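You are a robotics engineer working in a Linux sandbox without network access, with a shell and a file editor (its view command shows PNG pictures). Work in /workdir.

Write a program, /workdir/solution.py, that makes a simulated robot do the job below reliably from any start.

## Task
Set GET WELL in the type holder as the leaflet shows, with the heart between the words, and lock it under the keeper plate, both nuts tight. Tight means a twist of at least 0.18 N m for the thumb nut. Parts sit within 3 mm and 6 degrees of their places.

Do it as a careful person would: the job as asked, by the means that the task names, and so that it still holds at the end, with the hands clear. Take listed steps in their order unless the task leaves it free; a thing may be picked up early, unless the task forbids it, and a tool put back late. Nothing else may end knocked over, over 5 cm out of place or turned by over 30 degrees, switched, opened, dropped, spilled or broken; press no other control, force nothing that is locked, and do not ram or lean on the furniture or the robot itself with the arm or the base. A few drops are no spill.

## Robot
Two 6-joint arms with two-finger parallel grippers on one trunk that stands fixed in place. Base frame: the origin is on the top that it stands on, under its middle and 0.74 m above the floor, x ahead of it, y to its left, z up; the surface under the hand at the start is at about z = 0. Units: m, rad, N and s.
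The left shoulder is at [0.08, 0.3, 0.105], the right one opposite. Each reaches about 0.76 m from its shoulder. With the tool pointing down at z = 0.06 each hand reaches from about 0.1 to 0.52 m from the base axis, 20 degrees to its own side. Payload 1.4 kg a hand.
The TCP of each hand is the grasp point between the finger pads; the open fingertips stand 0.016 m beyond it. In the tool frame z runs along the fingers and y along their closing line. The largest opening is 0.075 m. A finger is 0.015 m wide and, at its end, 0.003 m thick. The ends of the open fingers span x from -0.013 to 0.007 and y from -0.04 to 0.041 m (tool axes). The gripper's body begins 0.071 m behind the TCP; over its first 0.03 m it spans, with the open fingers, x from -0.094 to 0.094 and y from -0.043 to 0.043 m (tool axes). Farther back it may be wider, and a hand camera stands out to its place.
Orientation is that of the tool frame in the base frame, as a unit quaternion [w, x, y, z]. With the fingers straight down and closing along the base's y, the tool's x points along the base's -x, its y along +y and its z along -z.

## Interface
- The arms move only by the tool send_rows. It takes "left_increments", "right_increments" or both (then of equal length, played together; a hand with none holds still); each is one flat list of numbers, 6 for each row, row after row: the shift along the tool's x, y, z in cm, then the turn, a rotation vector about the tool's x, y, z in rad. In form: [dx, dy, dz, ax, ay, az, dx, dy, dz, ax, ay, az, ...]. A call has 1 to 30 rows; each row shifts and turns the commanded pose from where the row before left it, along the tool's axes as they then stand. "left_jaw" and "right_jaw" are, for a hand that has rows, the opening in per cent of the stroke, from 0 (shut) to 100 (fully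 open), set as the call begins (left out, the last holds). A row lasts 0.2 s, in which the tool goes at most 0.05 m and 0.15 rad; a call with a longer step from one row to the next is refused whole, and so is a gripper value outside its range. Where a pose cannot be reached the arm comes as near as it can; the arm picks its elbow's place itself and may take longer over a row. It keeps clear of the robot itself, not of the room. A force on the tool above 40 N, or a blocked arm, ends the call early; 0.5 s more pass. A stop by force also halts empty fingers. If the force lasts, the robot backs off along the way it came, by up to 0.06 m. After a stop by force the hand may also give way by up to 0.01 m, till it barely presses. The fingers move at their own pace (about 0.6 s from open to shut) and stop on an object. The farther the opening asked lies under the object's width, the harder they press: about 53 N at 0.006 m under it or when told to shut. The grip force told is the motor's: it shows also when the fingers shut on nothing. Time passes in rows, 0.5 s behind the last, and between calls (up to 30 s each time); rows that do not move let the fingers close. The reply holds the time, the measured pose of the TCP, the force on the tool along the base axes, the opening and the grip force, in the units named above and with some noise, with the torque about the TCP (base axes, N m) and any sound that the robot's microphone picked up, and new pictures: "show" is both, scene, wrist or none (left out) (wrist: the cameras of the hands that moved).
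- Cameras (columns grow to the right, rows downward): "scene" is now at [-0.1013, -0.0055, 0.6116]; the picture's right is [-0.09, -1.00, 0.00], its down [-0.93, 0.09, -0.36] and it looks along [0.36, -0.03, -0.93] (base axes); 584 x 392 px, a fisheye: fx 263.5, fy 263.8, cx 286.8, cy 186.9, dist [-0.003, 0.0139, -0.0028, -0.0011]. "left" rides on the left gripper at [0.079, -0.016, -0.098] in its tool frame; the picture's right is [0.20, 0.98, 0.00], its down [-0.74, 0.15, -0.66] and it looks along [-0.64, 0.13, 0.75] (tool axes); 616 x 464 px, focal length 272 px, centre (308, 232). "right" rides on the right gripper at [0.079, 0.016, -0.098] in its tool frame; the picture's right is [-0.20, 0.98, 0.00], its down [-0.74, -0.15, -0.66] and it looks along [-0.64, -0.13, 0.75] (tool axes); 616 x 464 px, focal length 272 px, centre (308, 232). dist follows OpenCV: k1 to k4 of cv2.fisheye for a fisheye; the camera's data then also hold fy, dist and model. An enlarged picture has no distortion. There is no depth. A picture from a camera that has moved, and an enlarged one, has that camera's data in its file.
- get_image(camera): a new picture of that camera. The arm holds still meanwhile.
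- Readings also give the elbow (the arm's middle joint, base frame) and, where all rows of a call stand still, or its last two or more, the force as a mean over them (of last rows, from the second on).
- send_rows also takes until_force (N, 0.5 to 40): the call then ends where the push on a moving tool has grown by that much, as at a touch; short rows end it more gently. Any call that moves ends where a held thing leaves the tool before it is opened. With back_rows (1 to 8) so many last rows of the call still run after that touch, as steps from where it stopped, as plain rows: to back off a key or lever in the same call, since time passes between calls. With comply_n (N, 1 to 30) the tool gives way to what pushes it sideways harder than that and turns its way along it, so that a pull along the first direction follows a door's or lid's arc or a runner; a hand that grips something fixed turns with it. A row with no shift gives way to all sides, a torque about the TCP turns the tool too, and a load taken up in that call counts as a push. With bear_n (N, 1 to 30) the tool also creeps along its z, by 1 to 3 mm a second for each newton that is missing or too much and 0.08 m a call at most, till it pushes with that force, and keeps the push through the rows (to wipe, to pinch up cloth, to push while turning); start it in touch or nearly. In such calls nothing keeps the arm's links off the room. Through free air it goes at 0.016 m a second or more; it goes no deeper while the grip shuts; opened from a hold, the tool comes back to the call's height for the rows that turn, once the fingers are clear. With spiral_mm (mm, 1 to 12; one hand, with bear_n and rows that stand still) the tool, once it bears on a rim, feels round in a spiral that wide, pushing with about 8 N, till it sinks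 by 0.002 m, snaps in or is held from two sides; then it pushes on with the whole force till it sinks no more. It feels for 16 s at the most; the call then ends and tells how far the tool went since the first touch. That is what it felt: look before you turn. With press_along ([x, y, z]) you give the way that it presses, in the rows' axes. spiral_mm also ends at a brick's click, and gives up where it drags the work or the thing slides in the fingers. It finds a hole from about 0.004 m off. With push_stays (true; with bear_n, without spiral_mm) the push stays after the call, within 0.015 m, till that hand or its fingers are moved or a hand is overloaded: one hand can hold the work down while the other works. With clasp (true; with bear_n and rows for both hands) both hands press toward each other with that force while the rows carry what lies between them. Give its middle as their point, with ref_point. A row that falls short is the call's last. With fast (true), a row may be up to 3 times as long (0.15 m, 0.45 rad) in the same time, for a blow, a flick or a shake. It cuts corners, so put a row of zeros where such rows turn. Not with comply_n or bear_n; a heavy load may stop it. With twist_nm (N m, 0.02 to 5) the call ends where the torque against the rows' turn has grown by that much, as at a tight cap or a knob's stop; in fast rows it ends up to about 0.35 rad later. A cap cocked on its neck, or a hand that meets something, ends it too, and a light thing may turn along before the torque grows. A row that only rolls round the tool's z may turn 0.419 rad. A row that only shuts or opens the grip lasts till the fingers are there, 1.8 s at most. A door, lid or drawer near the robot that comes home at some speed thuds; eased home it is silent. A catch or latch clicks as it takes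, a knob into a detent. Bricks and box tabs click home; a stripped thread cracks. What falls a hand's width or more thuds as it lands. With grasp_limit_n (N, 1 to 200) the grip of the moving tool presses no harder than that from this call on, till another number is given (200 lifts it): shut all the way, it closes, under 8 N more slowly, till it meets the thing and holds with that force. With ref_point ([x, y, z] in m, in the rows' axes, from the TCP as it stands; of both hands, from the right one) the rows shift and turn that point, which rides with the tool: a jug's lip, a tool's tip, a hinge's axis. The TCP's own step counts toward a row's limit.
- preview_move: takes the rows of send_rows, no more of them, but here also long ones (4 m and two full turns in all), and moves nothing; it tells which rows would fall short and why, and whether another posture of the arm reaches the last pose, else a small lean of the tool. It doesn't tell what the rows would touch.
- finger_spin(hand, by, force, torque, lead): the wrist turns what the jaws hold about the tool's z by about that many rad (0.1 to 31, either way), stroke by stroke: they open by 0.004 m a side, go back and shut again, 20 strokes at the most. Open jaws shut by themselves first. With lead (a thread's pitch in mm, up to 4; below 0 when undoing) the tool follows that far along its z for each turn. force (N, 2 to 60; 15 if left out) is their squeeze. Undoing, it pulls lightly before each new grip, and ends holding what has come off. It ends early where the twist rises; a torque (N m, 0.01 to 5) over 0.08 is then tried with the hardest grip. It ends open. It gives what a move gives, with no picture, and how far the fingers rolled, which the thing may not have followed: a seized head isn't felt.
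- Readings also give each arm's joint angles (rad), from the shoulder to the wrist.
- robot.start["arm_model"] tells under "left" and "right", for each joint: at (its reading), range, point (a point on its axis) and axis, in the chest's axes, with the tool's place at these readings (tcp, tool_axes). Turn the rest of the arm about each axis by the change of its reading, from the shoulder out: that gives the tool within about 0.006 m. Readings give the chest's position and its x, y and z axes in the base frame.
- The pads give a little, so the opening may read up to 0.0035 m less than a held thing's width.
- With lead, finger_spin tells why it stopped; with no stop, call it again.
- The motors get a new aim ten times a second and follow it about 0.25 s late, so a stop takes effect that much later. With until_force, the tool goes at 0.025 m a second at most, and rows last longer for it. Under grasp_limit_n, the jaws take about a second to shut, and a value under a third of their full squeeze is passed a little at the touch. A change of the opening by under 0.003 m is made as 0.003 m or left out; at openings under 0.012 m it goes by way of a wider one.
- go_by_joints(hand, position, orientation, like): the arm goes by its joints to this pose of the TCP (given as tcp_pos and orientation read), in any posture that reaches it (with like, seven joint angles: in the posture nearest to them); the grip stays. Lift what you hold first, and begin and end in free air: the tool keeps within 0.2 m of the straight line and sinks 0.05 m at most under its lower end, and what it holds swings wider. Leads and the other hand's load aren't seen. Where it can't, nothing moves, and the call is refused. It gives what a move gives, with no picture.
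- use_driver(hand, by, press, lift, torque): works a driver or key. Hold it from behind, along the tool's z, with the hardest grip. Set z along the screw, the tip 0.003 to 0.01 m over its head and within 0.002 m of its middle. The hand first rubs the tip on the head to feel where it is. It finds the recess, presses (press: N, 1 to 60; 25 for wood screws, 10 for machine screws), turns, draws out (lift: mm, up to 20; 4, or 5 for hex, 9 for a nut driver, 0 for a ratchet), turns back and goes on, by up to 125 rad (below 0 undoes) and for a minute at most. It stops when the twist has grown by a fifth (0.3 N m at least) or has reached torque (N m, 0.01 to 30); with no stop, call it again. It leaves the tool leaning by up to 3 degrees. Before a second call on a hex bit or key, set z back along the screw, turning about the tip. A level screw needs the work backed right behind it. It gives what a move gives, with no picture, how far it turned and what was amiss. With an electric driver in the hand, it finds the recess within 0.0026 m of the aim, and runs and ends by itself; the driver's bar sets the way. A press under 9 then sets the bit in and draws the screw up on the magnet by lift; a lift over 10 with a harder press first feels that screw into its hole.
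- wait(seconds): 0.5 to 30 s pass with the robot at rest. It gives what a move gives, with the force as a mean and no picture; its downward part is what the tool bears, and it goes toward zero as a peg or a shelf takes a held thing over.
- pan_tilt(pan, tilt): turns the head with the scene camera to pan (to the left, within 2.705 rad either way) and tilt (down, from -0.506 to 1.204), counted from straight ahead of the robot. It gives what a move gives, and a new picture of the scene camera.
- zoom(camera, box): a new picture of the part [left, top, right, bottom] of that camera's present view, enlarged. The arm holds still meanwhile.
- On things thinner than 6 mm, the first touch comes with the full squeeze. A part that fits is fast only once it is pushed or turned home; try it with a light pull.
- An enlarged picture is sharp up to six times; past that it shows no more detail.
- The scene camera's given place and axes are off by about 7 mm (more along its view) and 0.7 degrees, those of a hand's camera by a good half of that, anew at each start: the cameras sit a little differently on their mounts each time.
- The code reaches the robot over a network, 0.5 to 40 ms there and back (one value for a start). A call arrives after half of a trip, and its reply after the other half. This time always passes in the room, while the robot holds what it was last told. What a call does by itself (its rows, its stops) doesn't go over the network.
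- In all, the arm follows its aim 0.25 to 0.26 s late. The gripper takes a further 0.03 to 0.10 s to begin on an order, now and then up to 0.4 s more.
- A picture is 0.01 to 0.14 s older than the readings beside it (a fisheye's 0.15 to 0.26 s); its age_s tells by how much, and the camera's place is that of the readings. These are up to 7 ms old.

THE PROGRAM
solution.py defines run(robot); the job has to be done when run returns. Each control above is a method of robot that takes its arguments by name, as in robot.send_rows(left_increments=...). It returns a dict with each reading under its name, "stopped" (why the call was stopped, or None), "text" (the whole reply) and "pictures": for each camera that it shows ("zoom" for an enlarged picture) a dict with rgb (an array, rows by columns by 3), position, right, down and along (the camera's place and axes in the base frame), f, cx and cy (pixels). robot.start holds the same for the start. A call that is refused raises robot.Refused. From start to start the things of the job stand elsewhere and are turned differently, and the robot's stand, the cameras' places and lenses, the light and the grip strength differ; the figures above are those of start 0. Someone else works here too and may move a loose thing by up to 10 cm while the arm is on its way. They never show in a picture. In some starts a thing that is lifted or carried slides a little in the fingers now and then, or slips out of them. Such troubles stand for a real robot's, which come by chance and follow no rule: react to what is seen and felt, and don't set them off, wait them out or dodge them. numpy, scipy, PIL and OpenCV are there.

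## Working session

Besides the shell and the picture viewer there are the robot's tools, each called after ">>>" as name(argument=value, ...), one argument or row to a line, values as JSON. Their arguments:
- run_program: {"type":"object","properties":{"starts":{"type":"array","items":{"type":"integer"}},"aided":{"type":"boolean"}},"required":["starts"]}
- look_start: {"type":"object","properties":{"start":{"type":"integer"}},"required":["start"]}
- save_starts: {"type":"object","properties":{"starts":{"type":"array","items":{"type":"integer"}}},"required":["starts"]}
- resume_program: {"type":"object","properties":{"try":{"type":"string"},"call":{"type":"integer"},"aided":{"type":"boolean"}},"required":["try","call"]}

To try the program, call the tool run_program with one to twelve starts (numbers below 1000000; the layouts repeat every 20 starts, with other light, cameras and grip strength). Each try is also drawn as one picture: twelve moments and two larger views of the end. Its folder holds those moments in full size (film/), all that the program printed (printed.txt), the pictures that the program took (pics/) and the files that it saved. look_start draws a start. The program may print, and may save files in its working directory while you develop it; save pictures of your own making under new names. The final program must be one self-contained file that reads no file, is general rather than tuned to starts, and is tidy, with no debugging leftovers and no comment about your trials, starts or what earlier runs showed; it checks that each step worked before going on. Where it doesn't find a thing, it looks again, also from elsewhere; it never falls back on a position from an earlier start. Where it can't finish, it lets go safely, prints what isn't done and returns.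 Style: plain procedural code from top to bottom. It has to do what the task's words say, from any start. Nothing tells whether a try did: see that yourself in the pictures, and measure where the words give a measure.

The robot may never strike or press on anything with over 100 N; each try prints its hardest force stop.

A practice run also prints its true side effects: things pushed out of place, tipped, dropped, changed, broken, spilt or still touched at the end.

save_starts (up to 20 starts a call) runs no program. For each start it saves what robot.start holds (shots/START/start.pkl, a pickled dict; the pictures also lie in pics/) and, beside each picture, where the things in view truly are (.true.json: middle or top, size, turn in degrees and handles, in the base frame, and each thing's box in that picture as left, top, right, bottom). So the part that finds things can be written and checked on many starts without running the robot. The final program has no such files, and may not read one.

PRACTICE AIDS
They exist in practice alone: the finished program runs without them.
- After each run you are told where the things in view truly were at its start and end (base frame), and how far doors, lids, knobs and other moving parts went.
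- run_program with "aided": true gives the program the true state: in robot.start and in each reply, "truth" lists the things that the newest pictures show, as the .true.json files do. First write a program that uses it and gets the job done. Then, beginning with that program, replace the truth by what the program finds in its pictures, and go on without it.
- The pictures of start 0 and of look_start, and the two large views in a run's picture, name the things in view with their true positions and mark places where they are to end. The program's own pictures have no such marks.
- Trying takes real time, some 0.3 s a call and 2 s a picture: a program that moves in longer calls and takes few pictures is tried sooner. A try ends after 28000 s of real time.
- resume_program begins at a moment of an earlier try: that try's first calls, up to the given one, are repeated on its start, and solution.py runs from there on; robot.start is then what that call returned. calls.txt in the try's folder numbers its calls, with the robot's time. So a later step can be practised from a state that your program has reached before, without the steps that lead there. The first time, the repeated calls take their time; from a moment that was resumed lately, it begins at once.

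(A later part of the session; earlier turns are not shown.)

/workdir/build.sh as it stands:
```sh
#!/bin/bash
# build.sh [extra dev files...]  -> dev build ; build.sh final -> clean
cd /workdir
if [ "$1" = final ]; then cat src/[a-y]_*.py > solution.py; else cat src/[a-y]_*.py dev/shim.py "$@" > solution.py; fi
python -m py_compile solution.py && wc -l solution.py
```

```bash
cd /workdir; cat src/f_survey.py src/g_plan.py
```

```text
# ---------------------------------------------------------------- keeping track of the things
#
# A thing has a kind, a pose and perhaps a sign. "seat" is its pose in the holder once it has been set there,
# "seen_by" the arm whose camera last saw it from near, and "taken" marks one that a hand has already held.
# A spare block is one that the row doesn't need; its home is the pose in which it was first seen.

BEHIND_ARM = [(160, -420, 20), (200, -300, 20), (150, -170, 20)]
OVER_TABLE = [(250, -550, 20), (370, -400, 20), (380, -150, 20), (190, 0, 20), (380, 100, 20), (200, 200, 20), (260, 400, 20)]


def make_thing(kind, pose):
    return {"kind": kind, "pose": pose, "sign": None, "match": 0.0, "merit": 0.0,
            "seat": None, "seen_by": None, "taken": False, "looks": 0, "rounds": 0}


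def loose(world, kind):
    return [thing for thing in world["things"] if thing["kind"] == kind and thing["seat"] is None]


def seated(world):
    return [thing for thing in world["things"] if thing["seat"] is not None]


def besides(things, thing):
    return [other for other in things if other is not thing]


def forget(world, thing):
    world["things"] = besides(world["things"], thing)


def landmarks(world, but=None):
    """The things that hide others and are no loose blocks or nuts."""
    return besides([thing for thing in world["things"] if thing["seat"] is not None or thing["kind"] in ("holder", "plate")], but)


def holder_solids(world, but=None):
    """The holder's body and all that sits in it."""
    return solids_of([world["holder"]])[:1] + solids_of(besides(seated(world), but))


def move_holder(world, pose):
    """Notes the holder's pose, and that of all that sits in it or lies on it."""
    back = inverse(world["holder"]["pose"])
    for thing in [thing for thing in world["things"] if is_on_holder(world, thing)]:
        thing["pose"] = pose @ (back @ thing["pose"] if thing["seat"] is None else thing["seat"])


def is_on_holder(world, thing):
    return (np.abs(apply(inverse(world["holder"]["pose"]), middle_of(thing))[:2]) < [128, 40]).all()


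def is_clear(sighting):
    return sighting["score"] > 0.55 and sighting["merit"] > 1.5


def note(world, sighting, arm=None):
    """Notes a sighting of a block or a nut, from afar or by an arm from near; it renews what is known of the same thing."""
    kind, middle, seen_by = sighting["kind"], middle_of(sighting), arm["name"] if arm and is_clear(sighting) else None
    unsure = sighting["merit"] < 1.6 and not seen_by and (arm is None or kind == "nut")
    if middle[0] > 590 or (unsure and is_on_holder(world, sighting)):
        return
    for thing in sorted(world["things"], key=lambda thing: length(middle_of(thing) - middle)):
        distinct = thing["seat"] is not None or (seen_by and thing["seen_by"] == seen_by) or thing["sign"] != sighting["sign"]
        if thing["kind"] == kind and length(middle_of(thing) - middle) < (14 if distinct else 24):
            if thing["seat"] is None and (seen_by or (not thing["seen_by"] and sighting["merit"] > thing["merit"])):
                thing.update(sighting, seen_by=seen_by)
            return
    world["things"].append({**make_thing(kind, sighting["pose"]), **sighting, "seen_by": seen_by})


def note_plate(world, pose):
    """Notes the plate at a pose seen from afar, unless it is known to lie there, to be in a hand or to sit in its seat."""
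    for plate in loose(world, "plate"):
        if length(middle_of(plate) - pose[:3, 3]) > 30 and all(arm["load"] is not plate for arm in world["arms"].values()):
            forget(world, plate)
    if not any(thing["kind"] == "plate" for thing in world["things"]):
        world["things"].append(make_thing("plate", pose))


def make_way(world, arm=None):
    """Parks every arm but the one that is to work."""
    for other in world["arms"].values():
        if other is not arm and not other["parked"]:
            park(other)


def nearest_arm(world, point):
    return min(world["arms"].values(), key=lambda arm: length(point - arm["base"]) + 150 * (arm["name"] == "left"))


def lookouts(world, arm, point):
    """Takes the hand to where its camera looks steeply down on a point, from one side after the other."""
    swing = np.arctan2(*(point - arm["base"])[1::-1])
    make_way(world, arm)
    for roll in (0, 1.5, -1.5):
        axes = [turn(Z * swing) @ turn(Y * lean) @ turn(Z * roll) @ DOWNWARD for lean in sorted(np.arange(-7, 7) / 10, key=abs)]
        tools = [shift(point) @ way @ shift(-Z * distance) for distance in (105, 75) for way in axes]
        tools = [tool for tool in tools if joint_room(arm, tool) > 0.05 and polar(arm, tool)[1] > 140]
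        tool = next((tool for tool in tools if clear_of_itself(arm, [tool])), None)
        if tool is not None:
            travel(arm, tool, gap=STROKE)
            yield look(arm)


def filled_holder(world, view):
    """The shape of the holder with the blocks and the plate that sit in it, as a camera sees them past one another."""
    parts, back = [world["holder"]] + seated(world), inverse(world["holder"]["pose"])
    return make_shape([placed(back @ part["pose"], visible_edges(view, SHAPES[part["kind"]], part["pose"], solids_of(besides(parts, part))))
                       for part in parts if part["kind"] != "nut"])


def fit_holder(world, arm, view, reach, least_score=0.5):
    """Finds the holder in a picture, most likely within a reach of where it was; says whether it is there."""
    holder, shape = world["holder"], filled_holder(world, view)
    others = hand_solids(arm) + solids_of([thing for thing in world["things"] if thing["taken"] and thing["seat"] is None])
    spread, reach = [3, 3, 1, 0.005, 0.005, 0.02], reach if holder["seen_by"] == arm["name"] else 40
    (pose, score), rival = fit_edges(view, shape, holder["pose"], spread, min(reach, 2.5), others), 0
    if reach > 5 or score < 0.65:
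        reach = max(4 * reach, 5) if reach < 5 else reach
        angles = np.arange(-5, 6) if reach > 20 else np.arange(-2, 3)
        found = search_edges(view, shape, holder["pose"], [20, 20, 1.5, 0.006, 0.006, 0.05],
                             lattice(min(reach / 5, 2.5), reach, reach, 0), angles * DEGREE, others, 6)
        pose, score = found if found[1] > score else (pose, score)
        pockets_off = [pose @ shift(X * count * POCKET_PITCH) for count in (-2, -1, 1, 2)]
        rival = max(fit_edges(view, shape, other, spread, 1.5, others)[1] for other in pockets_off)
    seen = score > max(least_score, rival - 0.05)
    if seen:
        holder["seen_by"] = arm["name"]
        move_holder(world, pose)
    return seen


def find_holder(world):
    """Finds the holder exactly, from where a hand camera sees the whole of it."""
    middle = middle_of(world["holder"])
    arm = nearest_arm(world, middle)
    make_way(world, arm)
    swing = np.arctan2(*(middle - arm["base"])[1::-1])
    travel(arm, from_polar(arm, [swing, min(length(middle - arm["base"]) + 55, 380), 150, -0.15, 0, -swing]))
    views = itertools.chain([look(arm)], lookouts(world, arm, middle))
    if not any(fit_holder(world, arm, view, 30, 0.62) for view in views):
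        raise RuntimeError("the type holder is not where the scene camera shows it")


def scene_views(world):
    """Enlarged pictures from the scene camera that together take in the whole table."""
    make_way(world)
    whole = world["robot"].pan_tilt(pan=0.0, tilt=1.1)["pictures"]["scene"]
    views = []
    for x, y in itertools.product((110, 390), (-560, -330, -100, 110, 300)):
        ray = apply(inverse(camera_pose(whole)), [x, y, 10])
        pixel = np.array([whole["cx"], whole["cy"]]) + whole["f"] * np.arctan2(length(ray[:2]), ray[2]) * unit(ray[:2])
        reply = world["robot"].zoom(camera="scene", box=np.round(np.r_[pixel - 56, pixel + 56]).astype(int).tolist())
        views.append(make_view(reply["pictures"]["zoom"]))
    return views


def survey(world):
    """Notes all that the scene camera shows, and the free spots of the mat. The holder tells how far that camera is off."""
    views, holder = scene_views(world), world["holder"]
    shown = find_holder_and_plate(views)
    if not holder["seen_by"]:
        if "holder" not in shown:
            raise RuntimeError("the type holder is not to be seen")
        move_holder(world, shown["holder"])
        find_holder(world)
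        world["scene_shift"] = shift((holder["pose"] - shown["holder"])[:3, 3] * [1, 1, 0])
    if "plate" in shown:
        note_plate(world, world["scene_shift"] @ shown["plate"])
    views = [{**view, "pose": world["scene_shift"] @ view["pose"]} for view in views]
    for view in views:
        for sighting in things_in(view, known=seated(world)):
            note(world, sighting)
            if sighting["sign"] not in ROW and sighting["match"] > 0.92 and tilt_of(sighting["pose"]) < 0.1:
                world["homes"].setdefault(sighting["sign"], standing(*sighting["pose"][:2, 3], MAT_TOP, heading(sighting["pose"])))
    top = top_view(views, MAT_TOP)
    room = cv2.distanceTransform(np.pad(mat_mask(top), 1).astype(np.uint8), cv2.DIST_L2, 5)[1:-1, 1:-1] * MAP_STEP
    world["spots"] = list(on_level(top, np.argwhere(room[::8, ::8] > 42)[:, ::-1] * 8.0, MAT_TOP))


def glance_at_holder(world, arm, view):
    """Renews the holder's pose from a picture, if that shows it from near."""
    middle = middle_of(world["holder"])
    if in_picture(view, project(view, middle)) and length(middle - view["pose"][:3, 3]) < 280:
        fit_holder(world, arm, view, 3)


def look_about(world, arm, view, point=None, reach=np.inf):
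    """Looks closely at the patches in the hand camera's view that it hasn't yet accounted for: at all, or those about a point."""
    hand, eye, spots = hand_solids(arm), view["pose"][:3, 3], []
    glance_at_holder(world, arm, view)
    for kind in ("block", "nut"):
        known = [thing for thing in world["things"] if thing["seat"] is not None or thing["seen_by"] == arm["name"]]
        covering = solids_of([thing for thing in known if thing["kind"] in (kind, "block")])
        for pixels in patches(view, kind, hand + covering):
            spot = on_level(view, pixels.mean(0), 17)
            new = all(length(spot - other) > 15 for other in spots)
            if new and length(spot - eye) < 380 and (point is None or length(spot - point) < reach):
                spots.append(spot)
                for sighting in things_in(look_closely(arm, spot, 45), hand, landmarks(world), spot):
                    note(world, sighting, arm)


def look_round(world, point, sides):
    """Looks about a point with a hand camera, from so many sides."""
    arm = nearest_arm(world, point)
    for view in itertools.islice(lookouts(world, arm, point), sides):
        look_about(world, arm, view)


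# ---------------------------------------------------------------- choosing grips and places

MOST_LEAN, HOVER, SWEEP = 38 * DEGREE, 45.0, 1.75
PLAY, CRAMPED_PLAY = 7.0, 3.5
ALIKE = {"block": [np.eye(4)], "plate": [np.eye(4), turn(Z * np.pi)],
         "nut": [turn(Z * angle) for angle in np.arange(0, 360, 30) * DEGREE]}
LEANS = np.arange(-180, 180) * DEGREE
LEANING = np.array([DOWNWARD @ turn(Y * lean) for lean in LEANS])
BODY_POINTS = np.array(list(itertools.product(np.linspace(-94, 94, 11), np.linspace(-60, 60, 7), (-71, -101))))


def laying(kind, held):
    """How to lay a held thing down as upright as may be: the cost, its pose when let go and the pose it tips into."""
    poses, each = LEANING @ held, np.arange(len(LEANS))
    heights = -(poses[:, 2, :3] @ (CORNERS[kind] - MIDDLES[kind]).T).min(1)
    ends = (each + np.argmin([np.roll(heights, 1), heights, np.roll(heights, -1)], 0) - 1) % len(each)
    for _ in range(8):
        ends = ends[ends]
    falls, tilts = np.abs(wrap(LEANS[ends] - LEANS)), np.arccos(np.clip(poses[ends, 2, 2], -1, 1))
    doubt = 9 if kind == "block" else 3
    tilts = np.max([np.roll(tilts, degrees) for degrees in range(-doubt, doubt + 1)], 0)
    costs = 5 * tilts + 1.5 * falls + 8 * np.maximum(falls - 0.3, 0) + 0.5 * np.abs(LEANS)
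    best = np.where(np.abs(LEANS) <= MOST_LEAN, costs, np.inf).argmin()
    return costs[best], on_floor(kind, poses[best]), on_floor(kind, poses[ends[best]])


def make_grip(kind, width, tip, spin, lean, cost=0.0, depth=0.0):
    """A way to hold a thing: the tool comes from above, spun by a rotation vector and leaning about its closing line."""
    tool = shift(tip) @ turn(spin * DEGREE) @ turn(X * np.pi) @ turn(Y * lean * DEGREE) @ shift(Z * (depth - FINGERTIP))
    return {"tool": tool, "width": width, "cost": cost, "relay": 6 + laying(kind, inverse(tool))[0]}


# With the first grips a thing can be set in its place; the others serve to lay it ready for those.
SETTING_GRIPS = {
    "block": [make_grip("block", 18, (2.5 * np.cos(spin * DEGREE), 0, 15.3), Z * spin, lean, abs(lean) / 10 + spin / 180)
              for spin, lean in ((0, 0), (0, -12), (180, 0), (180, -12), (180, 12))],
    "plate": [make_grip("plate", 40, (ahead, 0, low), Z * 0, lean, abs(lean) / 10 + abs(ahead - 38) / 10 + low + 2.5)
              for ahead in (38, 0) for low in (-2.5, 1.0) for lean in (0, -15, 15)],
    "nut": [make_grip("nut", 28, (0, 0, 8.5), Z * 0, 0)]}
FETCHING_GRIPS = {
    "block": [make_grip("block", 18, (0, 0, 15 + abs(lean) / 12), Z * spin, lean) for spin in (0, 180) for lean in range(-36, 37, 6)]
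    + [make_grip("block", 23.5, (0, 0, 15.5 + abs(lean) / 12), Z * spin, lean, 4) for spin in (42, 138, 222, 318) for lean in range(-36, 37, 6)]
    + [make_grip("block", 26, (0, 0, 8.5), Z * spin, lean, 0.3, 2) for spin in (0, 180) for lean in range(48, 313, 6)]
    + [make_grip("block", 16, (0, 0, 12), Z * spin, lean, 0.1, 3) for spin in (90, -90) for lean in range(0, 360, 6)]
    + [make_grip("block", 25, (0, 0, 12.8), X * spin, lean, 1.5, 2) for spin in (90, -90) for lean in range(0, 360, 15)],
    "plate": [make_grip("plate", 40, (ahead, 0, low), Z * 0, lean, abs(ahead) / 30 + low / 2 + 1.25)
              for ahead in range(-60, 61, 30) for low in (-2.5, 1.0, 2.5) for lean in range(-30, 31, 15)]
    + [make_grip("plate", 10.3 + askew / 20, (ahead, side * 14.8, low), -X * side * askew, lean, abs(ahead) / 30 + low / 2 + 3 + askew / 10)
       for ahead in (-50, 0, 50) for side in (-1, 1) for low in (-2.5, 1.0) for askew in (0, 14, 28) for lean in range(-30, 31, 15)],
    "nut": [make_grip("nut", 28, (0, 0, 13.5), Z * 0, lean, (4.5 - depth) / 2, depth)
            for depth in (4.5, 0.5) for lean in range(0, 360, 9)]}


def hand_outline(gap):
    """Points on the fingers, the gripper's body and the camera, in the tool's frame."""
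    levels = ((16, -6, 3), (10, -12, 3.5), (4, -17, 5), (-8, -26, 7), (-25, -37, 14), (-50, -50, 28))
    fingers = [(x, side * (gap / 2 + y), z) for z, back, thick in levels for x in np.linspace(back, 6, 5)
               for y in (0, thick) for side in (-1, 1)]
    return np.vstack([fingers, HAND_BODY, box(15, 35, -115, -75) + X * 80])


def clearance(points, things):
    """The least distance of the points from the things."""
    least = np.inf
    for thing in things:
        local = apply(inverse(thing["pose"]), points)
        for corners in SHAPES[thing["kind"]]["solids"]:
            least = min(least, length(local - np.clip(local, corners.min(0), corners.max(0))).min())
    return least


def hover_over(tool):
    return tool @ shift(-Z * HOVER)


def lean_of(tool):
    return np.pi - tilt_of(tool)


def is_doubtful(thing):
    return not thing["seen_by"] and thing["merit"] < 1.6


def obstacles(world, thing):
    return [other for other in besides(world["things"], thing) if other["kind"] in ("holder", "plate") or not is_doubtful(other)]


def effort(arm, tool, gap, things, least_free=1.5):
    """How awkward it is to bring the hand to a pose between the things; infinite where it can't be done."""
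    room = min(joint_room(arm, tool), joint_room(arm, hover_over(tool)))
    if lean_of(tool) > MOST_LEAN + 0.1 or room < 0.02:
        return np.inf
    points, body = apply(tool, hand_outline(gap)), apply(tool, BODY_POINTS)
    from_base, from_pole = length((points - arm["base"])[:, :2]).min(), length(points[:, :2]).min()
    forearm_from_pole = length(np.linspace(arm["base"], apply(tool, -TOOL_OFFSET), 16)[:, :2]).min()
    near = [thing for thing in things if length(middle_of(thing) - tool[:3, 3]) < (290 if thing["kind"] in ("holder", "plate") else 180)]
    free = min(clearance(np.vstack([points, points - 15 * tool[:3, 2]]), near), body[:, 2].min() - MAT_TOP - 4,
               clearance(body, near) - 9 if body[:, 2].min() < 75 else np.inf)
    if free < least_free or from_pole < 45 or forearm_from_pole < 28 or polar(arm, tool)[1] < 110:
        return np.inf
    failures = sum(farthest(tool, other, HAND_BODY) < 22 for other in arm["failed"])
    shortfalls = [lean_of(tool) - 0.45, 0.3 - room, 1.3 - joints_for(arm, tool)[2], 8 - free,
                  110 - min(from_base, from_pole), 70 - forearm_from_pole]
    return 4 * lean_of(tool) ** 2 + 2.5 * failures + np.maximum(shortfalls, 0) @ [12, 8, 25, 0.4, 0.03, 0.15]


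def picking_effort(world, arm, thing, pose, grip, play=PLAY):
    """The effort to take a thing at a pose with a grip and so much play on either side, with the fingertips off the floor."""
    tool = pose @ grip["tool"]
    if lean_of(tool) > MOST_LEAN + 0.1:
        return np.inf
    floor = apply(pose, CORNERS[thing["kind"]])[:, 2].min()
    tips = apply(tool, box(6, grip["width"] / 2 + play, FINGERTIP, FINGERTIP))
    if tips[:, 2].min() < min(floor, MAT_TOP) - 1:
        return np.inf
    return grip["cost"] + effort(arm, tool, grip["width"] + 2 * play, obstacles(world, thing), 1.5 if play == PLAY else 0.3)


def rolled_to(world, arm, seat, on_nut, roll):
    """A nut's seat, turned about the stud till the wrist that holds the nut so stands at a roll."""
    for _ in range(6):
        seat = seat @ turn(Z * wrap(roll - polar(arm, world["holder"]["pose"] @ seat @ on_nut)[5]))
    return seat


def stroke(world, arm, seat, on_nut, rolls):
    """The tool's poses that turn a nut on its stud through the wrist's rolls."""
    return [world["holder"]["pose"] @ rolled_to(world, arm, seat, on_nut, roll) @ on_nut for roll in rolls]


def best_seating(world, arm, kind, seat, on_thing):
    """The least effort to seat a thing that the tool holds so, and the seat turned to suit."""
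    seats = [seat @ alike for alike in ALIKE[kind]]
    if kind == "nut":
        seats = [rolled_to(world, arm, seat, on_thing, 1.3)]
        if min(joint_room(arm, tool) for tool in stroke(world, arm, seat, on_thing, np.linspace(-SWEEP, SWEEP, 7))) < 0.08:
            return np.inf, seat
    return min(((effort(arm, world["holder"]["pose"] @ way @ on_thing, 30, []), way) for way in seats), key=lambda way: way[0])


def cheapest_first(ways):
    return sorted((way for way in ways if way[0] < np.inf), key=lambda way: way[0])


def setting_grips(world, kind, seat):
    """The arms and grips with which a thing can be seated, each with its cost."""
    ways = cheapest_first((best_seating(world, arm, kind, seat, grip["tool"])[0] + 12 * (name == "left" and kind != "nut"), arm, grip)
                          for name, arm in world["arms"].items() for grip in SETTING_GRIPS[kind])
    if not ways:
        raise RuntimeError(f"no hand reaches the place for the {kind}")
    return ways


def all_grips(world, kind, seat):
    """The arms and grips to take a thing with, each with its cost; without a seat only those to lay it down again."""
    setting = [] if seat is None else setting_grips(world, kind, seat)
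    ahead = setting[0][0] if setting else 0
    return cheapest_first(setting + [(ahead + grip["relay"] + 3 * (name == "left"), arm, grip)
                                     for name, arm in world["arms"].items() for grip in FETCHING_GRIPS[kind]])


def ways_to_take(world, thing, pose, grips, play, margin):
    """The ways to take a thing at a pose, each as cost, arm, grip and the thing's pose, up to a margin above the cheapest."""
    ways, least = [], np.inf
    for (cost, arm, grip), alike in itertools.product(grips, ALIKE[thing["kind"]]):
        if cost > least + margin:
            break
        ways.append((cost + picking_effort(world, arm, thing, pose @ alike, grip, play), arm, grip, pose @ alike))
        least = min(least, ways[-1][0])
    return cheapest_first(ways)


def can_get_to(arm, tool, margin=10):
    return clear_of_itself(arm, [hover_over(tool), tool], margin)


def choose_grip(world, thing, seat):
    """The arm, the grip and its play to pick a thing up with, or None; turns a symmetrical thing's pose to suit.

    Each arm sees a thing in a slightly different place, so with every look the one that saw it last is favoured more.
    """
    centred = cheapest_first((cost + 8 * max(thing["looks"] - 2, 0) * (arm["name"] != thing["seen_by"]), arm, grip)
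                             for cost, arm, grip in all_grips(world, thing["kind"], seat))
    off_centre = [(cost, arm, {**grip, "tool": grip["tool"] @ shift(X * aside)}) for cost, arm, grip in centred for aside in (-5, 5)]
    for grips, play, margin in ((centred, PLAY, 10), (centred, CRAMPED_PLAY, 5), (off_centre, CRAMPED_PLAY, 0)):
        ways = []
        for cost, arm, grip, pose in ways_to_take(world, thing, thing["pose"], grips, play, 10):
            away = np.abs(polar(arm, pose @ grip["tool"]) - polar(arm, tool_now(arm)))[3:].sum()
            ways.append((cost + 0.3 * away + arm["parked"], arm, grip, pose))
        for _, arm, grip, pose in cheapest_first(ways)[:40]:
            make_way(world, arm)
            if can_get_to(arm, pose @ grip["tool"], margin):
                thing["pose"] = pose
                return arm, grip, play
    return None


def choose_spot(world, arm, seat):
    """A pose on the mat in which to let go of the arm's load: at its home, or where it is best taken on to its seat."""
    load = arm["load"]
    kind, others, (_, laid, resting) = load["kind"], besides(world["things"], load), laying(load["kind"], load["held"])
    if load["sign"] in world["homes"] and tilt_of(resting) < 0.5:
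        pose = world["homes"][load["sign"]] @ turn(-Z * heading(resting)) @ laid
        tool = pose @ inverse(load["held"])
        if effort(arm, tool, load["width"] + 2 * PLAY, others) < np.inf and can_get_to(arm, tool):
            return pose
    grips, here = all_grips(world, kind, seat), load["pose"][:3, 3]
    spots = sorted(world["spots"], key=lambda spot: 0.15 * length(spot - here)
                   + max(abs(length(spot - hand["base"]) - 290) for hand in (arm, grips[0][1])))
    spots, ways = [spot for spot in spots if clearance(spot[None] + Z * 12, others) > 35], []
    free = np.reshape(spots, (-1, 3))
    for some in (spots[:60:4], spots[60:300:12]):
        for spot, angle in itertools.product(some, np.arange(0, 360, 30) * DEGREE):
            ground = standing(*spot, angle)
            if kind == "plate" and any(length(free - point).min() > 14 for point in apply(ground @ laid, np.outer([-100, -50, 50, 100], X))):
                continue
            cost = effort(arm, ground @ laid @ inverse(load["held"]), load["width"] + 2 * PLAY, others)
            if cost < np.inf and clearance(apply(ground @ laid, CORNERS[kind]), others) > 15:
                onward = ways_to_take(world, load, ground @ resting, grips, PLAY, -1)
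                ways.append((cost + 0.004 * length(spot - here) + (onward[0][0] - grips[0][0] if onward else 50), ground @ laid))
        if ways and min(way[0] for way in ways) < (8 if tilt_of(resting) < 0.5 else 22):
            break
    for _, pose in cheapest_first(ways)[:12]:
        if can_get_to(arm, pose @ inverse(load["held"])):
            return pose
    survey(world)
    raise RuntimeError(f"there is no free spot to lay a {kind} down")
```

```bash
cd /workdir; cat src/e_arm.py
```

```text
# ---------------------------------------------------------------- the arms

ARM_BASES = {"right": np.array([60.0, -300, 0]), "left": np.array([60.0, 300, 0])}
SHOULDER_AT, UPPER_ARM, FOREARM, WRIST = np.array([20.0, 0, 105]), 264.0, np.array([245.0, 0, 60]), 74.0
TOOL_OFFSET = np.array([44.0, 0, 166.2])
JOINT_LOW, JOINT_HIGH = np.array([[-2.4, -1.4, 0.52, -1.47, -1.45, -1.98], [2.4, 1.9, 2.95, 1.47, 1.45, 1.98]])
JOINT_FRICTION = np.array([6, 15, 14, 10, 10, 11]) * 1e-3
STROKE, TRAVEL_HEIGHT, LOAD_HEIGHT = 75.0, 95.0, 58.0
HAND_BODY = box(42, 60, -130, -66) - X * 28
HAND_POINTS = box(25, 20, 0, 0)[::2] + Z * FINGERTIP


def tool_at(arm, joints):
    """The tool's pose for swing, shoulder, elbow, wrist pitch, wrist side and roll."""
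    swing, shoulder, elbow, pitch, side, roll = joints
    return (shift(arm["base"]) @ turn(Z * swing) @ shift(SHOULDER_AT) @ turn(Y * shoulder) @ shift(Z * UPPER_ARM)
            @ turn(Y * (elbow - np.pi / 2)) @ shift(FOREARM) @ turn(Y * (pitch - np.pi / 2)) @ shift(-Z * WRIST)
            @ turn(X * side) @ turn(Z * roll) @ DOWNWARD @ shift(TOOL_OFFSET))


def polar(arm, pose):
    """A tool pose as swing, the wrist's distance from the arm's base, the tool's height, lean, side lean and roll."""
    wrist = apply(pose, -TOOL_OFFSET) - arm["base"]
    swing = np.arctan2(wrist[1], wrist[0])
    axes = turn(-Z * swing) @ pose @ DOWNWARD
    return np.array([swing, length(wrist[:2]), pose[2, 3], np.arctan2(axes[0, 2], axes[2, 2]),
                     -np.arcsin(np.clip(axes[1, 2], -1, 1)), np.arctan2(axes[1, 0], axes[1, 1])])


def from_polar(arm, place):
    swing, distance, height, lean, side, roll = place
    pose = (shift(arm["base"]) @ turn(Z * swing) @ shift(X * distance) @ turn(Y * lean) @ turn(X * side)
            @ turn(Z * roll) @ DOWNWARD @ shift(TOOL_OFFSET))
    pose[2, 3] = height
    return pose


def joints_for(arm, pose):
    """The joint angles for a tool pose; beyond its reach the arm comes out stretched."""
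    swing, distance, _, lean, side, roll = polar(arm, pose)
    ahead = distance - SHOULDER_AT[0] + WRIST * np.sin(lean)
    up = apply(pose, -TOOL_OFFSET)[2] - SHOULDER_AT[2] + WRIST * np.cos(lean)
    span, forearm = np.hypot(ahead, up), length(FOREARM)
    at_shoulder = np.arccos(np.clip((UPPER_ARM ** 2 + span ** 2 - forearm ** 2) / (2 * UPPER_ARM * span), -1, 1))
    at_elbow = np.arccos(np.clip((UPPER_ARM ** 2 + forearm ** 2 - span ** 2) / (2 * UPPER_ARM * forearm), -1, 1))
    shoulder, elbow = np.arctan2(ahead, up) - at_shoulder, np.pi - at_elbow + np.arctan2(FOREARM[2], FOREARM[0])
    return np.array([swing, shoulder, elbow, lean + np.pi - shoulder - elbow, side, roll])


def joint_room(arm, pose):
    """How far the tightest joint is from its limit at a pose."""
    joints = joints_for(arm, pose) - arm["offsets"]
    return min((joints - JOINT_LOW).min(), (JOINT_HIGH - joints).min())


def read_pose(reading, name):
    w, x, y, z = reading[name + "_orientation"]
    pose = shift(1000 * np.array(reading[name + "_tcp_pos"]))
    pose[:3, :3] = Rotation.from_quat([x, y, z, w]).as_matrix()
    return pose


def make_arm(robot, name):
    """An arm's state. Its joints truly stand at their readings plus errors, and trail their aims by lag."""
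    tool, view = read_pose(robot.start, name), make_view(robot.start["pictures"][name])
    lens = {"f": view["f"], "centre": view["centre"], "size": np.array(view["rgb"].shape[1::-1])}
    return {"robot": robot, "name": name, "base": ARM_BASES[name], "reading": robot.start, "command": tool,
            "mount": inverse(tool) @ view["pose"], "lens": lens, "grid": None,
            "offsets": np.zeros(6), "errors": np.zeros(6), "lag": np.array([-JOINT_FRICTION, JOINT_FRICTION]),
            "in_step": False, "parked": False, "load": None, "failed": []}


def joints_now(arm):
    return joints_for(arm, read_pose(arm["reading"], arm["name"]))


def tool_now(arm):
    return tool_at(arm, joints_now(arm) + arm["errors"])


def gap_now(arm):
    return 1000 * arm["reading"][arm["name"] + "_finger_gap"]


def rows_through(start, poses, longest=45.0, widest=0.14):
    """The rows that lead the commanded pose from start through the poses."""
    rows = []
    for pose in poses:
        step = difference(pose, start)
        count = int(max(length(step[:3]) / longest, length(step[3:]) / widest)) + 1
        for _ in range(count):
            rows.append(np.r_[step[:3] @ start[:3, :3] / 10, step[3:] @ start[:3, :3]] / count)
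            start = nudged(start, step / count)
    return np.array(rows).reshape(-1, 6)


def send(arm, aims, rest=2, gap=None, **options):
    """Runs the arm through joint aims and lets it rest for some rows; raises if it does not get through."""
    name, poses = arm["name"], [tool_at(arm, aim) for aim in aims]
    rows = np.vstack([rows_through(arm["command"], poses), np.zeros((rest, 6))])
    if gap is not None:
        options[name + "_jaw"] = float(np.clip(100 * gap / STROKE, 0, 100))
    arm["parked"] = False
    for part in np.array_split(rows, (len(rows) + 29) // 30):
        arm["reading"] = arm["robot"].send_rows(**{name + "_increments": part.ravel().tolist()}, **options)
        trouble = arm["reading"]["stopped"] or ("out of reach" if "out of reach" in arm["reading"]["text"] else None)
        if trouble:
            arm["command"], arm["in_step"] = read_pose(arm["reading"], name), False
            raise RuntimeError(f"the {name} arm stopped: {trouble}")
    arm["command"] = poses[-1] if poses else arm["command"]


def get_in_step(arm):
    """Makes the commanded pose known again, by a move that sets it outright. Needs free air."""
    name, reading = arm["name"], arm["reading"]
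    arm["command"] = read_pose(reading, name)
    arm["reading"] = arm["robot"].go_by_joints(hand=name, position=reading[name + "_tcp_pos"],
                                               orientation=reading[name + "_orientation"],
                                               like=reading[name + "_joint angles"])
    arm["in_step"] = True


def follow(arm, poses, share=1.0, learn=True, **options):
    """Moves the tool through the poses, aiming each joint ahead by as much as its friction holds it back."""
    before, aim = joints_now(arm), joints_for(arm, arm["command"])
    middle, half = arm["lag"].mean(0), (arm["lag"][1] - arm["lag"][0]) / 2
    aims, reached, ways = [], before, np.zeros(6)
    for pose in poses:
        goal = joints_for(arm, pose) - arm["errors"]
        moving = np.abs(goal - reached) > 0.001
        ways = np.where(moving, np.sign(goal - reached), ways)
        aim, reached = np.where(moving, goal + middle + share * half * ways, aim), np.where(moving, goal, reached)
        aims.append(aim)
    send(arm, aims, **options)
    if learn:
        after = joints_now(arm)
        for side, way in enumerate((-1, 1)):
            stuck = way * (after - before) < 0.0015
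            known = (ways == way) & (~stuck | (way * (aim - after - arm["lag"][side]) > 0))
            arm["lag"][side] += known * np.where(stuck, 1.0, 0.6) * (aim - after - arm["lag"][side])
        width = np.clip(arm["lag"][1] - arm["lag"][0], 0.8 * JOINT_FRICTION, 3.5 * JOINT_FRICTION)
        arm["lag"] = np.clip(arm["lag"].mean(0), -0.04, 0.04) + np.outer([-0.5, 0.5], width)


def line(start, end, step=15.0):
    way = difference(end, start)
    count = int(max(length(way[:3]) / step, length(way[3:]) / 0.08)) + 1
    return [nudged(start, way * k / count) for k in range(1, count + 1)]


def farthest(pose, other, points):
    """The most that any of the points differs between two poses."""
    return length(apply(pose, points) - apply(other, points)).max()


def least_correction(arm, target, points):
    """The tool's pose after the smallest turn of the joints that brings its points about to their target."""
    joints = joints_now(arm) + arm["errors"]
    here = apply(tool_at(arm, joints), points).ravel()
    slopes = np.array([apply(tool_at(arm, joints + step), points).ravel() - here for step in 1e-4 * np.eye(6)]) / 1e-4
    damping = len(points) * np.diag([25.0, 25, 25, 12, 12, 4]) ** 2
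    return tool_at(arm, joints + np.linalg.solve(slopes @ slopes.T + damping, slopes @ (apply(target, points).ravel() - here)))


def move_to(arm, target, within=1.0, points=HAND_POINTS, **options):
    """Moves the tool straight through free air, and corrects it till the points of the tool are within bounds."""
    follow(arm, line(tool_now(arm), target), 0.8, **options)
    for count in range(4):
        if farthest(tool_now(arm), target, points) < within:
            break
        if count and farthest(tool_now(arm), target, points) > 8:
            raise RuntimeError(f"something is in the way of the {arm['name']} hand")
        follow(arm, [least_correction(arm, target, points)])


def press_to(arm, target):
    """Moves the tool slowly toward a pose that it may not reach for what it meets."""
    follow(arm, line(tool_now(arm), target, 2.5), 0.8, learn=False)


def come_down(arm, target, height):
    """Lowers the tool onto a pose from a height above it.

    Each joint arrives from the same side every time, so that its play and friction repeat themselves.
    """
    above, here = shift(Z * height) @ target, tool_now(arm)
    lifted, top = shift(Z * max(above[2, 3] - here[2, 3], 0)) @ here, joints_for(arm, above)
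    aside = tool_at(arm, top + np.where(joints_for(arm, target) < top - 0.0005, 0.008, -0.008))
    follow(arm, 2 * [lifted] + line(lifted, aside) + 2 * [aside] + 3 * [above] + line(above, target, 2.5), learn=False)


def route(arm, start, end):
    """Tool poses from start to end, with the hand and its load clear above the things and well away from the arm's own base."""
    first, last, load = polar(arm, start), polar(arm, end), arm["load"]
    height = max(first[2], last[2], TRAVEL_HEIGHT)
    corners = [first, np.r_[first[:2], height, first[3:]], np.r_[first[0], max(first[1], 230), height, first[3:]],
               np.r_[last[0], max(last[1], 230), height, last[3:]], np.r_[last[:2], height, last[3:]], last]
    poses = []
    for here, there in zip(corners, corners[1:]):
        way = np.abs(there - here)
        spin = abs((there - here)[[0, 5]].sum()) + way[3] + way[4]
        for share in np.linspace(0, 1, int(np.ceil(max((450 * way[0] + way[1] + way[2]) / 35, spin / 0.11))) + 1)[1:]:
            place = here + share * (there - here)
            leaning = (from_polar(arm, place - lean * np.eye(6)[3]) for lean in np.arange(0, place[3] - there[3] + 0.6, 0.03))
            pose = next((pose for pose in leaning if joint_room(arm, pose) >= 0), from_polar(arm, place))
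            if load is not None and way[2] == 0:
                pose[2, 3] += max(LOAD_HEIGHT - apply(pose @ load["held"], CORNERS[load["kind"]])[:, 2].min(), 0)
            poses.append(pose)
    return poses + [end]


def clear_of_itself(arm, targets, margin=10):
    """Asks the robot whether the arm can travel to a pose and on through further ones, with a margin toward its own base."""
    way, inward = route(arm, tool_now(arm), targets[0]), shift(margin * unit((arm["base"] - targets[-1][:3, 3]) * [1, 1, 0]))
    poses = way[::-len(way) // 20][::-1] + [inward @ target for target in targets] + targets[-1:]
    aims = [tool_at(arm, joints_for(arm, pose) - arm["errors"]) for pose in poses]
    rows = rows_through(arm["command"], aims, np.inf, np.inf)
    reply = arm["robot"].preview_move(**{arm["name"] + "_increments": rows.ravel().tolist()})
    return "fall short" not in reply["text"]


def travel(arm, target, **options):
    arm["errors"] = arm["offsets"]
    follow(arm, route(arm, tool_now(arm), target), 0.8, **options)


def park(arm):
    """Swings the arm aside, away from the other one."""
    travel(arm, from_polar(arm, [1.2 * np.sign(arm["base"][1]), 240, 150, -0.1, 0, 0]))
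    arm["parked"] = True


def set_gap(arm, gap, **options):
    send(arm, [], rest=4, gap=gap, **options)
    return gap_now(arm)


# ---------------------------------------------------------------- the hand cameras

def look(arm):
    """A picture from the hand's camera. Where the mat's grid shows, it corrects the arm's errors at this place."""
    reply = arm["robot"].get_image(camera=arm["name"])
    view = make_view(reply["pictures"][arm["name"]])
    view["pose"] = tool_now(arm) @ arm["mount"]
    guess = inverse(arm["grid"]) @ view["pose"]
    seen = grid_pose(view, guess)
    if seen is not None:
        seen[:2, 3] = guess[:2, 3] + wrap(seen[:2, 3] - guess[:2, 3], GRID)
        if length(difference(seen, guess) / [9, 9, 7, 0.05, 0.05, 0.05]) < 1:
            view["pose"] = arm["grid"] @ seen
            arm["errors"] = joints_for(arm, view["pose"] @ inverse(arm["mount"])) - joints_now(arm)
    return view


def look_closely(arm, point, half_width):
    """An enlarged picture from the hand's camera that takes in so much to either side of a point."""
    whole, size = {**arm["lens"], "pose": tool_now(arm) @ arm["mount"]}, arm["lens"]["size"]
    half = size / 2 * np.clip(2 * half_width * whole["f"] / length(point - whole["pose"][:3, 3]) / size[1], 0.17, 1)
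    middle = np.clip(project(whole, point), half, size - half)
    reply = arm["robot"].zoom(camera=arm["name"], box=np.round(np.r_[middle - half, middle + half]).astype(int).tolist())
    view = make_view(reply["pictures"]["zoom"])
    view["pose"] = whole["pose"]
    return view


def hand_solids(arm):
    return [apply(tool_now(arm), corners) for corners in finger_shape(gap_now(arm))["solids"] + [HAND_BODY]]


def find_fingers(arm):
    """Corrects the camera's place on the hand by where it sees the open fingers; says whether it saw them."""
    view = {**look_closely(arm, apply(tool_now(arm), Z * 2), 42), "pose": arm["mount"]}
    spread = [6, 6, 6, 0.002, 0.002, 0.002]
    pose, score = search_edges(view, finger_shape(gap_now(arm)), np.eye(4), spread, lattice(1.5, 12, 12, 12), tries=12)
    if score > 0.6:
        arm["mount"] = inverse(pose) @ arm["mount"]
    return score > 0.6


def fit_arm(arm, sightings):
    """Finds the joints' offsets, the camera's turn on its mount and the grid's place from sightings of the grid."""
    def unpack(values):
        return np.r_[0, values[:5]], turn(values[5:8]) @ arm["mount"], standing(*values[8:10], 0, values[10])

    def gaps(values):
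        offsets, mount, grid = unpack(values)
        return np.array([difference(inverse(grid) @ tool_at(arm, joints + offsets) @ mount, seen)
                         for joints, seen in sightings])

    def misfit(values, sideways):
        found = gaps(values)
        found[:, :2] = sideways * wrap(found[:, :2], GRID)
        doubts = [0.015, 0.015, 0.025, 0.03, 0.035, 0.006, 0.006, 0.006]
        return np.r_[(found / [1.3, 1.3, 1, 0.006, 0.006, 0.006]).ravel(), values[:8] / doubts]

    def solve(values, sideways):
        return least_squares(misfit, values, args=(sideways,), loss="soft_l1", x_scale="jac", max_nfev=12)

    level, fits = solve(np.zeros(11), 0).x, []
    for roll in np.arange(-0.09, 0.1, 0.03):
        values = level + roll * np.isin(np.arange(11), (4, 10))
        values[8:10] += np.angle(np.exp(2j * np.pi * gaps(values)[:, :2] / GRID).sum(0)) * GRID / (2 * np.pi)
        fits.append(solve(values, 1))
    arm["offsets"], arm["mount"], arm["grid"] = unpack(min(fits, key=lambda fit: fit.cost).x)
    arm["errors"] = arm["offsets"]


def calibrate(arm):
    """Learns how far the arm and its camera truly are from their readings, by looking at the mat from several poses."""
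    inward = -np.sign(arm["base"][1])
    places = [(0.3, 330, 115, 0, 0, 0.3), (0.5, 400, 110, -0.3, 0, -0.9), (0.85, 390, 110, -0.1, 0, 0),
              (0.9, 290, 115, 0, 0.25, 0.7), (0.6, 330, 110, 0, 0, 1.5), (0.35, 240, 130, -0.1, -0.2, 0.8),
              (0.75, 240, 110, 0, 0, -0.3), (0.7, 350, 150, -0.3, 0, 0.6), (1.0, 350, 105, 0, 0, -0.8),
              (0.15, 300, 120, 0, 0, 1.0)]
    sightings, fingers = [], False
    for place in places:
        travel(arm, from_polar(arm, np.array(place) * [inward, 1, 1, 1, inward, inward]), gap=STROKE)
        fingers = fingers or find_fingers(arm)
        view = make_view(arm["robot"].get_image(camera=arm["name"])["pictures"][arm["name"]])
        seen = grid_pose(view, tool_now(arm) @ arm["mount"])
        sightings += [] if seen is None else [(joints_now(arm), seen)]
        if fingers and len(sightings) >= 7:
            break
    if not fingers or len(sightings) < 4:
        raise RuntimeError(f"the {arm['name']} camera does not show its fingers and the mat's grid")
    fit_arm(arm, sightings)
```

```bash
cd /workdir; for s in 209 210; do echo == $s; grep -v '^\s*$' runs/039_start$s/printed.txt | grep -v 'about\|found True' | cut -c1-170 | tail -n +6 | head -75; done
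```

```text
== 209
[53] homes {'C': '(292.7 -235.6 6.0 yaw -82.8 tilt 0.0)', 'F': '(293.1 162.2 6.0 yaw -90.2 tilt 0.0)'}
[58]  studied block:C 5
[59] grip block:C (290.8 -236.9 6.0 yaw -83.2 tilt 0.0) right w 16 relay lean 0 play 7.0 calls 1
[72]  picked 9 gap 15.2 held off [0.3 0.1 0.7] [0.2 0.  0.1] True b0.81 b0.83 b0.86
setup the right arm stopped: out of reach
[80]  studied block:F 5
[81] grip block:F (298.1 162.2 5.8 yaw -90.2 tilt 0.2) left w 16 relay lean 0 play 7.0 calls 1
[99]  picked 15 gap 15.2 held off [-1.1  0.1  0.4] [ 0.1 -0.1  0. ] True b0.84 b0.82 b0.87
setup the left arm stopped: out of reach
[117]  studied block:None 15
[118] grip block:None (289.9 -238.3 14.8 yaw 100.0 tilt 90.2) right w 26 relay lean 30 play 7.0 calls 1
[123] grip block:C (289.5 -238.1 14.6 yaw 105.7 tilt 90.3) right w 26 relay lean 30 play 7.0 calls 1
[140]  picked 13 gap 25.2 held off [0.3 0.1 0.5] [ 0.2  0.1 -0.3] True b0.80 b0.86 b0.88
[141]  spot (293.3 -240.1 8.1 yaw -82.8 tilt 22.1)
[149]  laid 9
[149] put_back C 47 {'F', 'C'}
[153]  studied block:C 4
[153] put_back C 4 {'F'}
[158]  found False block:F (298.0 162.2 5.8 yaw -89.9 tilt 0.4) s 0.84 m 2.24 0.96
[162]  found False block:F (298.0 162.2 5.8 yaw -89.9 tilt 0.4) s 0.84 m 2.24 0.96
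[167]  found False block:F (298.0 162.2 5.8 yaw -89.9 tilt 0.4) s 0.84 m 2.24 0.96
[167]  studied block:F 14
[180] survey holder 0.00/0.00 [287 -56  23]! | plate 0.00/0.00 [393 -37  18] | heart 0.98/2.19 [ 182 -296   15] | L 0.97/2.24 [ 273 -391   17] | E 0.96/2.25 [ 237 -338   
[180] shift [-15.25   0.01   0.  ]
[194]  studied block:None 14
[268] grip block:None (294.1 202.9 30.6 yaw -66.1 tilt 179.6) left w 16 relay lean 18 play 7.0 calls 1
[283]  picked 12 gap 15.2 held off [-0.8 -0.   0.7] [ 0.1 -0.3  0. ] True b0.81 b0.82 b0.87
[284]  spot (236.0 123.6 26.7 yaw -30.0 tilt 123.7)
[291]  laid 8
[291] put_back F 138 {'F'}
[293] grip block:None (236.7 124.8 22.3 yaw -30.0 tilt 109.3) right w 16 relay lean 31 play 7.0 calls 2
[299] grip block:F (235.3 129.6 22.3 yaw 148.4 tilt 108.6) right w 16 relay lean 31 play 7.0 calls 1
[319]  picked 16 gap 15.2 held off [0.2 0.1 0.3] [-0.2 -0.  -0.1] True b0.41 b0.81 b0.89
[320]  spot (285.4 162.3 13.6 yaw -90.4 tilt 40.0)
[328]  laid 9
[328] put_back F 37 {'F'}
[334]  studied block:F 6
[334] put_back F 6 set()
DONE
[334] end ['holder 0.00/0.00 [287 -56  23]!', 'plate 0.00/0.00 [393 -37  18]', 'heart 0.98/2.24 [ 181 -298   18]!', 'L 0.94/2.35 [ 272 -395   19]!', 'E 0.94/2.27 [ 236 -3
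[336] freed None
calls 338 cpu 132
== 210
[50] homes {'C': '(265.9 -338.6 6.0 yaw -82.3 tilt 0.0)', 'F': '(261.5 59.4 6.0 yaw -87.0 tilt 0.0)'}
[56]  studied block:C 6
[57] grip block:C (269.4 -339.2 5.5 yaw -81.1 tilt 0.1) right w 16 relay lean 0 play 7.0 calls 1
[69]  picked 9 gap 15.5 held off [-0.9  0.   0.7] [ 0.2 -0.1 -0.1] True b0.79 b0.80 b0.89
[76]  studied block:F 4
[77] grip block:F (256.1 60.2 6.2 yaw -88.1 tilt 0.1) right w 18 relay lean 12 play 7.0 calls 1
[90]  picked 10 gap 17.2 held off [-0.5  0.1  0.1] [ 0.7 -0.2 -0.2] True b0.89 b0.87 b0.90
[97]  found False block:C (269.2 -339.2 6.0 yaw -81.1 tilt 0.0) s 0.82 m 2.23 0.94
[101]  found False block:C (269.2 -339.2 6.0 yaw -81.1 tilt 0.0) s 0.82 m 2.23 0.94
[106]  found False block:C (269.2 -339.2 6.0 yaw -81.1 tilt 0.0) s 0.82 m 2.23 0.94
[106]  studied block:C 13
[118] survey holder 0.00/0.00 [ 231 -173   23]! | plate 0.00/0.00 [ 364 -138   18] | E 0.94/2.33 [ 280 -424   18]! | L 0.98/2.22 [ 331 -462   18] | G 0.95/2.23 [166 112  
[118] shift [-5.8   3.24 -0.  ]
[134]  studied block:None 16
[150]  studied block:None 16
[218] grip block:None (297.5 -352.3 16.0 yaw -57.3 tilt 89.3) right w 26 relay lean 1 play 7.0 calls 2
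[230]  picked 9 gap 25.0 held off [ 0.6  0.1 -1.1] [ 0.1  1.4 -0.3] True b0.72 b0.64 b0.77
[231]  spot (342.9 -329.0 14.2 yaw -98.2 tilt 90.6)
[238]  laid 8
[238] put_back C 145 {'F', 'C'}
[239] grip block:None (343.0 -329.0 14.1 yaw 161.3 tilt 89.9) right w 26 relay lean 30 play 7.0 calls 1
[251]  picked 9 gap 25.0 held off [ 3.   0.2 -3.5] [ 0.3 -0.3 -0.2] True b0.63 b0.70 b0.72
[252]  spot (404.7 -416.9 8.2 yaw 60.2 tilt 22.3)
[260]  laid 9
[260] put_back C 22 {'F', 'C'}
[263] grip block:None (133.7 -407.4 9.3 yaw 26.8 tilt 90.6) right w 26 relay lean 1 play 7.0 calls 3
[267] grip block:None (175.1 83.0 23.8 yaw 81.0 tilt 108.7) right w 25 relay lean 24 play 7.0 calls 1
[283]  picked 11 gap 24.2 held off [ 0.4 -0.2 -1.1] [-0.1 -0.6  0.1] True b0.49 b0.71 b0.82
[284]  spot (172.6 -7.0 19.1 yaw 60.0 tilt 89.9)
[292]  laid 9
[292] put_back C 32 {'F', 'C'}
[293] grip block:None (172.6 -7.0 19.1 yaw 60.1 tilt 90.0) right w 16 relay lean 24 play 7.0 calls 1
[302]  studied block:C 5
[303] grip block:C (402.2 -421.9 6.5 yaw 61.1 tilt 0.2) right w 18 set lean 0 play 7.0 calls 1
[317]  picked 11 gap 17.2 held off [-0.1 -0.  -0.1] [-0.2 -0.2 -0. ] True b0.87 b0.89 b0.92
[318]  spot (265.9 -338.7 5.1 yaw -82.3 tilt 0.3)
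Trying the spare C in its place again, as the right arm stopped: stopped in row 8 (right hand): the held thing left the tool; the commanded pose is now the measured one.
[322] freed (289.5 -355.7 65.6 yaw -133.5 tilt 0.7)
[331]  studied block:C 4
[332] grip block:C (290.4 -357.3 6.4 yaw -146.3 tilt 0.1) right w 18 set lean 0 play 7.0 calls 1
[349]  picked 12 gap 17.2 held off [-0.8  0.   0.1] [ 0.2 -0.1 -0. ] True b0.80 b0.86 b0.91
[350]  spot (265.8 -338.6 5.1 yaw -82.3 tilt 0.2)
[357]  laid 8
[357] put_back C 30 {'F', 'C'}
[362]  studied block:C 5
[362] put_back C 5 {'F'}
[366]  found False block:F (256.3 60.1 6.1 yaw -88.2 tilt 0.2) s 0.88 m 2.29 0.94
[370]  found False block:F (256.3 60.1 6.1 yaw -88.2 tilt 0.2) s 0.88 m 2.29 0.94
[375]  found False block:F (256.3 60.1 6.1 yaw -88.2 tilt 0.2) s 0.88 m 2.29 0.94
[375]  studied block:F 13
[376] grip block:F (177.1 -8.9 21.8 yaw -121.5 tilt 108.5) right w 16 relay lean 30 play 7.0 calls 1
[390]  picked 10 gap 15.4 held off [1.2 0.1 0.2] [0.2 0.1 0. ] True b0.76 b0.81 b0.90
[391]  spot (253.8 59.0 13.6 yaw -86.9 tilt 40.1)
[399]  laid 9
[399] put_back F 37 {'F'}
[404]  studied block:F 5
[404] put_back F 5 set()
DONE
[404] end ['holder 0.00/0.00 [ 231 -174   23]!', 'plate 0.00/0.00 [ 364 -138   18]', 'E 0.94/2.33 [ 280 -424   18]!', 'L 0.96/2.29 [ 340 -464   18]!', 'G 0.92/2.27 [159 1
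[406] freed None
calls 409 cpu 143
```

```bash
cd /workdir; rm -rf dev/src_039; cp -r src dev/src_039; ./build.sh final; wc -l solution.py; grep -n "open(\|pickle\|truth\|import \|print(" solution.py; python - <<'E'
import ast,collections
src=open('/workdir/solution.py').read()
t=ast.parse(src)
defs=set()
for n in t.body:
    if isinstance(n,ast.FunctionDef): defs.add(n.name)
    elif isinstance(n,ast.Assign):
        for x in ast.walk(n):
            if isinstance(x,ast.Name) and isinstance(x.ctx,ast.Store): defs.add(x.id)
loads=collections.Counter(x.id for x in ast.walk(t) if isinstance(x,ast.Name) and isinstance(x.ctx,ast.Load))
print('unused',[d for d in defs if not loads[d]])
for f in ast.walk(t):
    if isinstance(f,ast.FunctionDef):
        st={x.id for x in ast.walk(f) if isinstance(x,ast.Name) and isinstance(x.ctx,ast.Store)}|{a.arg for a in f.args.args}
        ld={x.id for x in ast.walk(f) if isinstance(x,ast.Name) and isinstance(x.ctx,ast.Load)}
        u=st-ld-{'_'}
        if u: print(f.name,u)
print(max(map(len,src.splitlines())))
E
python -m pyflakes solution.py 2>&1 | head; sed -n 1,40p solution.py
```

```text
2165 solution.py
2165 solution.py
5:import itertools
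7:import cv2
8:import numpy as np
9:from scipy.optimize import least_squares
10:from scipy.spatial import ConvexHull
11:from scipy.spatial.transform import Rotation
2140:            print(f"Trying {name} again, as {mishap}.")
2152:            print(f"Trying to clear the hands again, as {mishap}.")
2161:        print("GET WELL is set, with the heart between the words, and both nuts are tight.")
2164:        print(f"Not done: {', '.join(undone)}; {trouble}.")
unused ['run']
144
python3.13: No module named pyflakes
"""Sets GET, a heart and WELL in the type holder and locks the row under the keeper plate.

Lengths are in millimetres and angles in radians, in the base frame. A pose is a 4 x 4 matrix.
"""
import itertools

import cv2
import numpy as np
from scipy.optimize import least_squares
from scipy.spatial import ConvexHull
from scipy.spatial.transform import Rotation

# ---------------------------------------------------------------- poses

X, Y, Z = np.eye(3)
DEGREE = np.pi / 180


def turn(vector):
    """The pose that turns by a rotation vector."""
    pose = np.eye(4)
    pose[:3, :3] = cv2.Rodrigues(np.array(vector, float))[0]
    return pose


def shift(vector):
    """The pose that shifts by a vector."""
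    pose = np.eye(4)
    pose[:3, 3] = vector
    return pose


def inverse(pose):
    return np.linalg.inv(pose)


def length(vector):
    return np.linalg.norm(vector, axis=-1)
```

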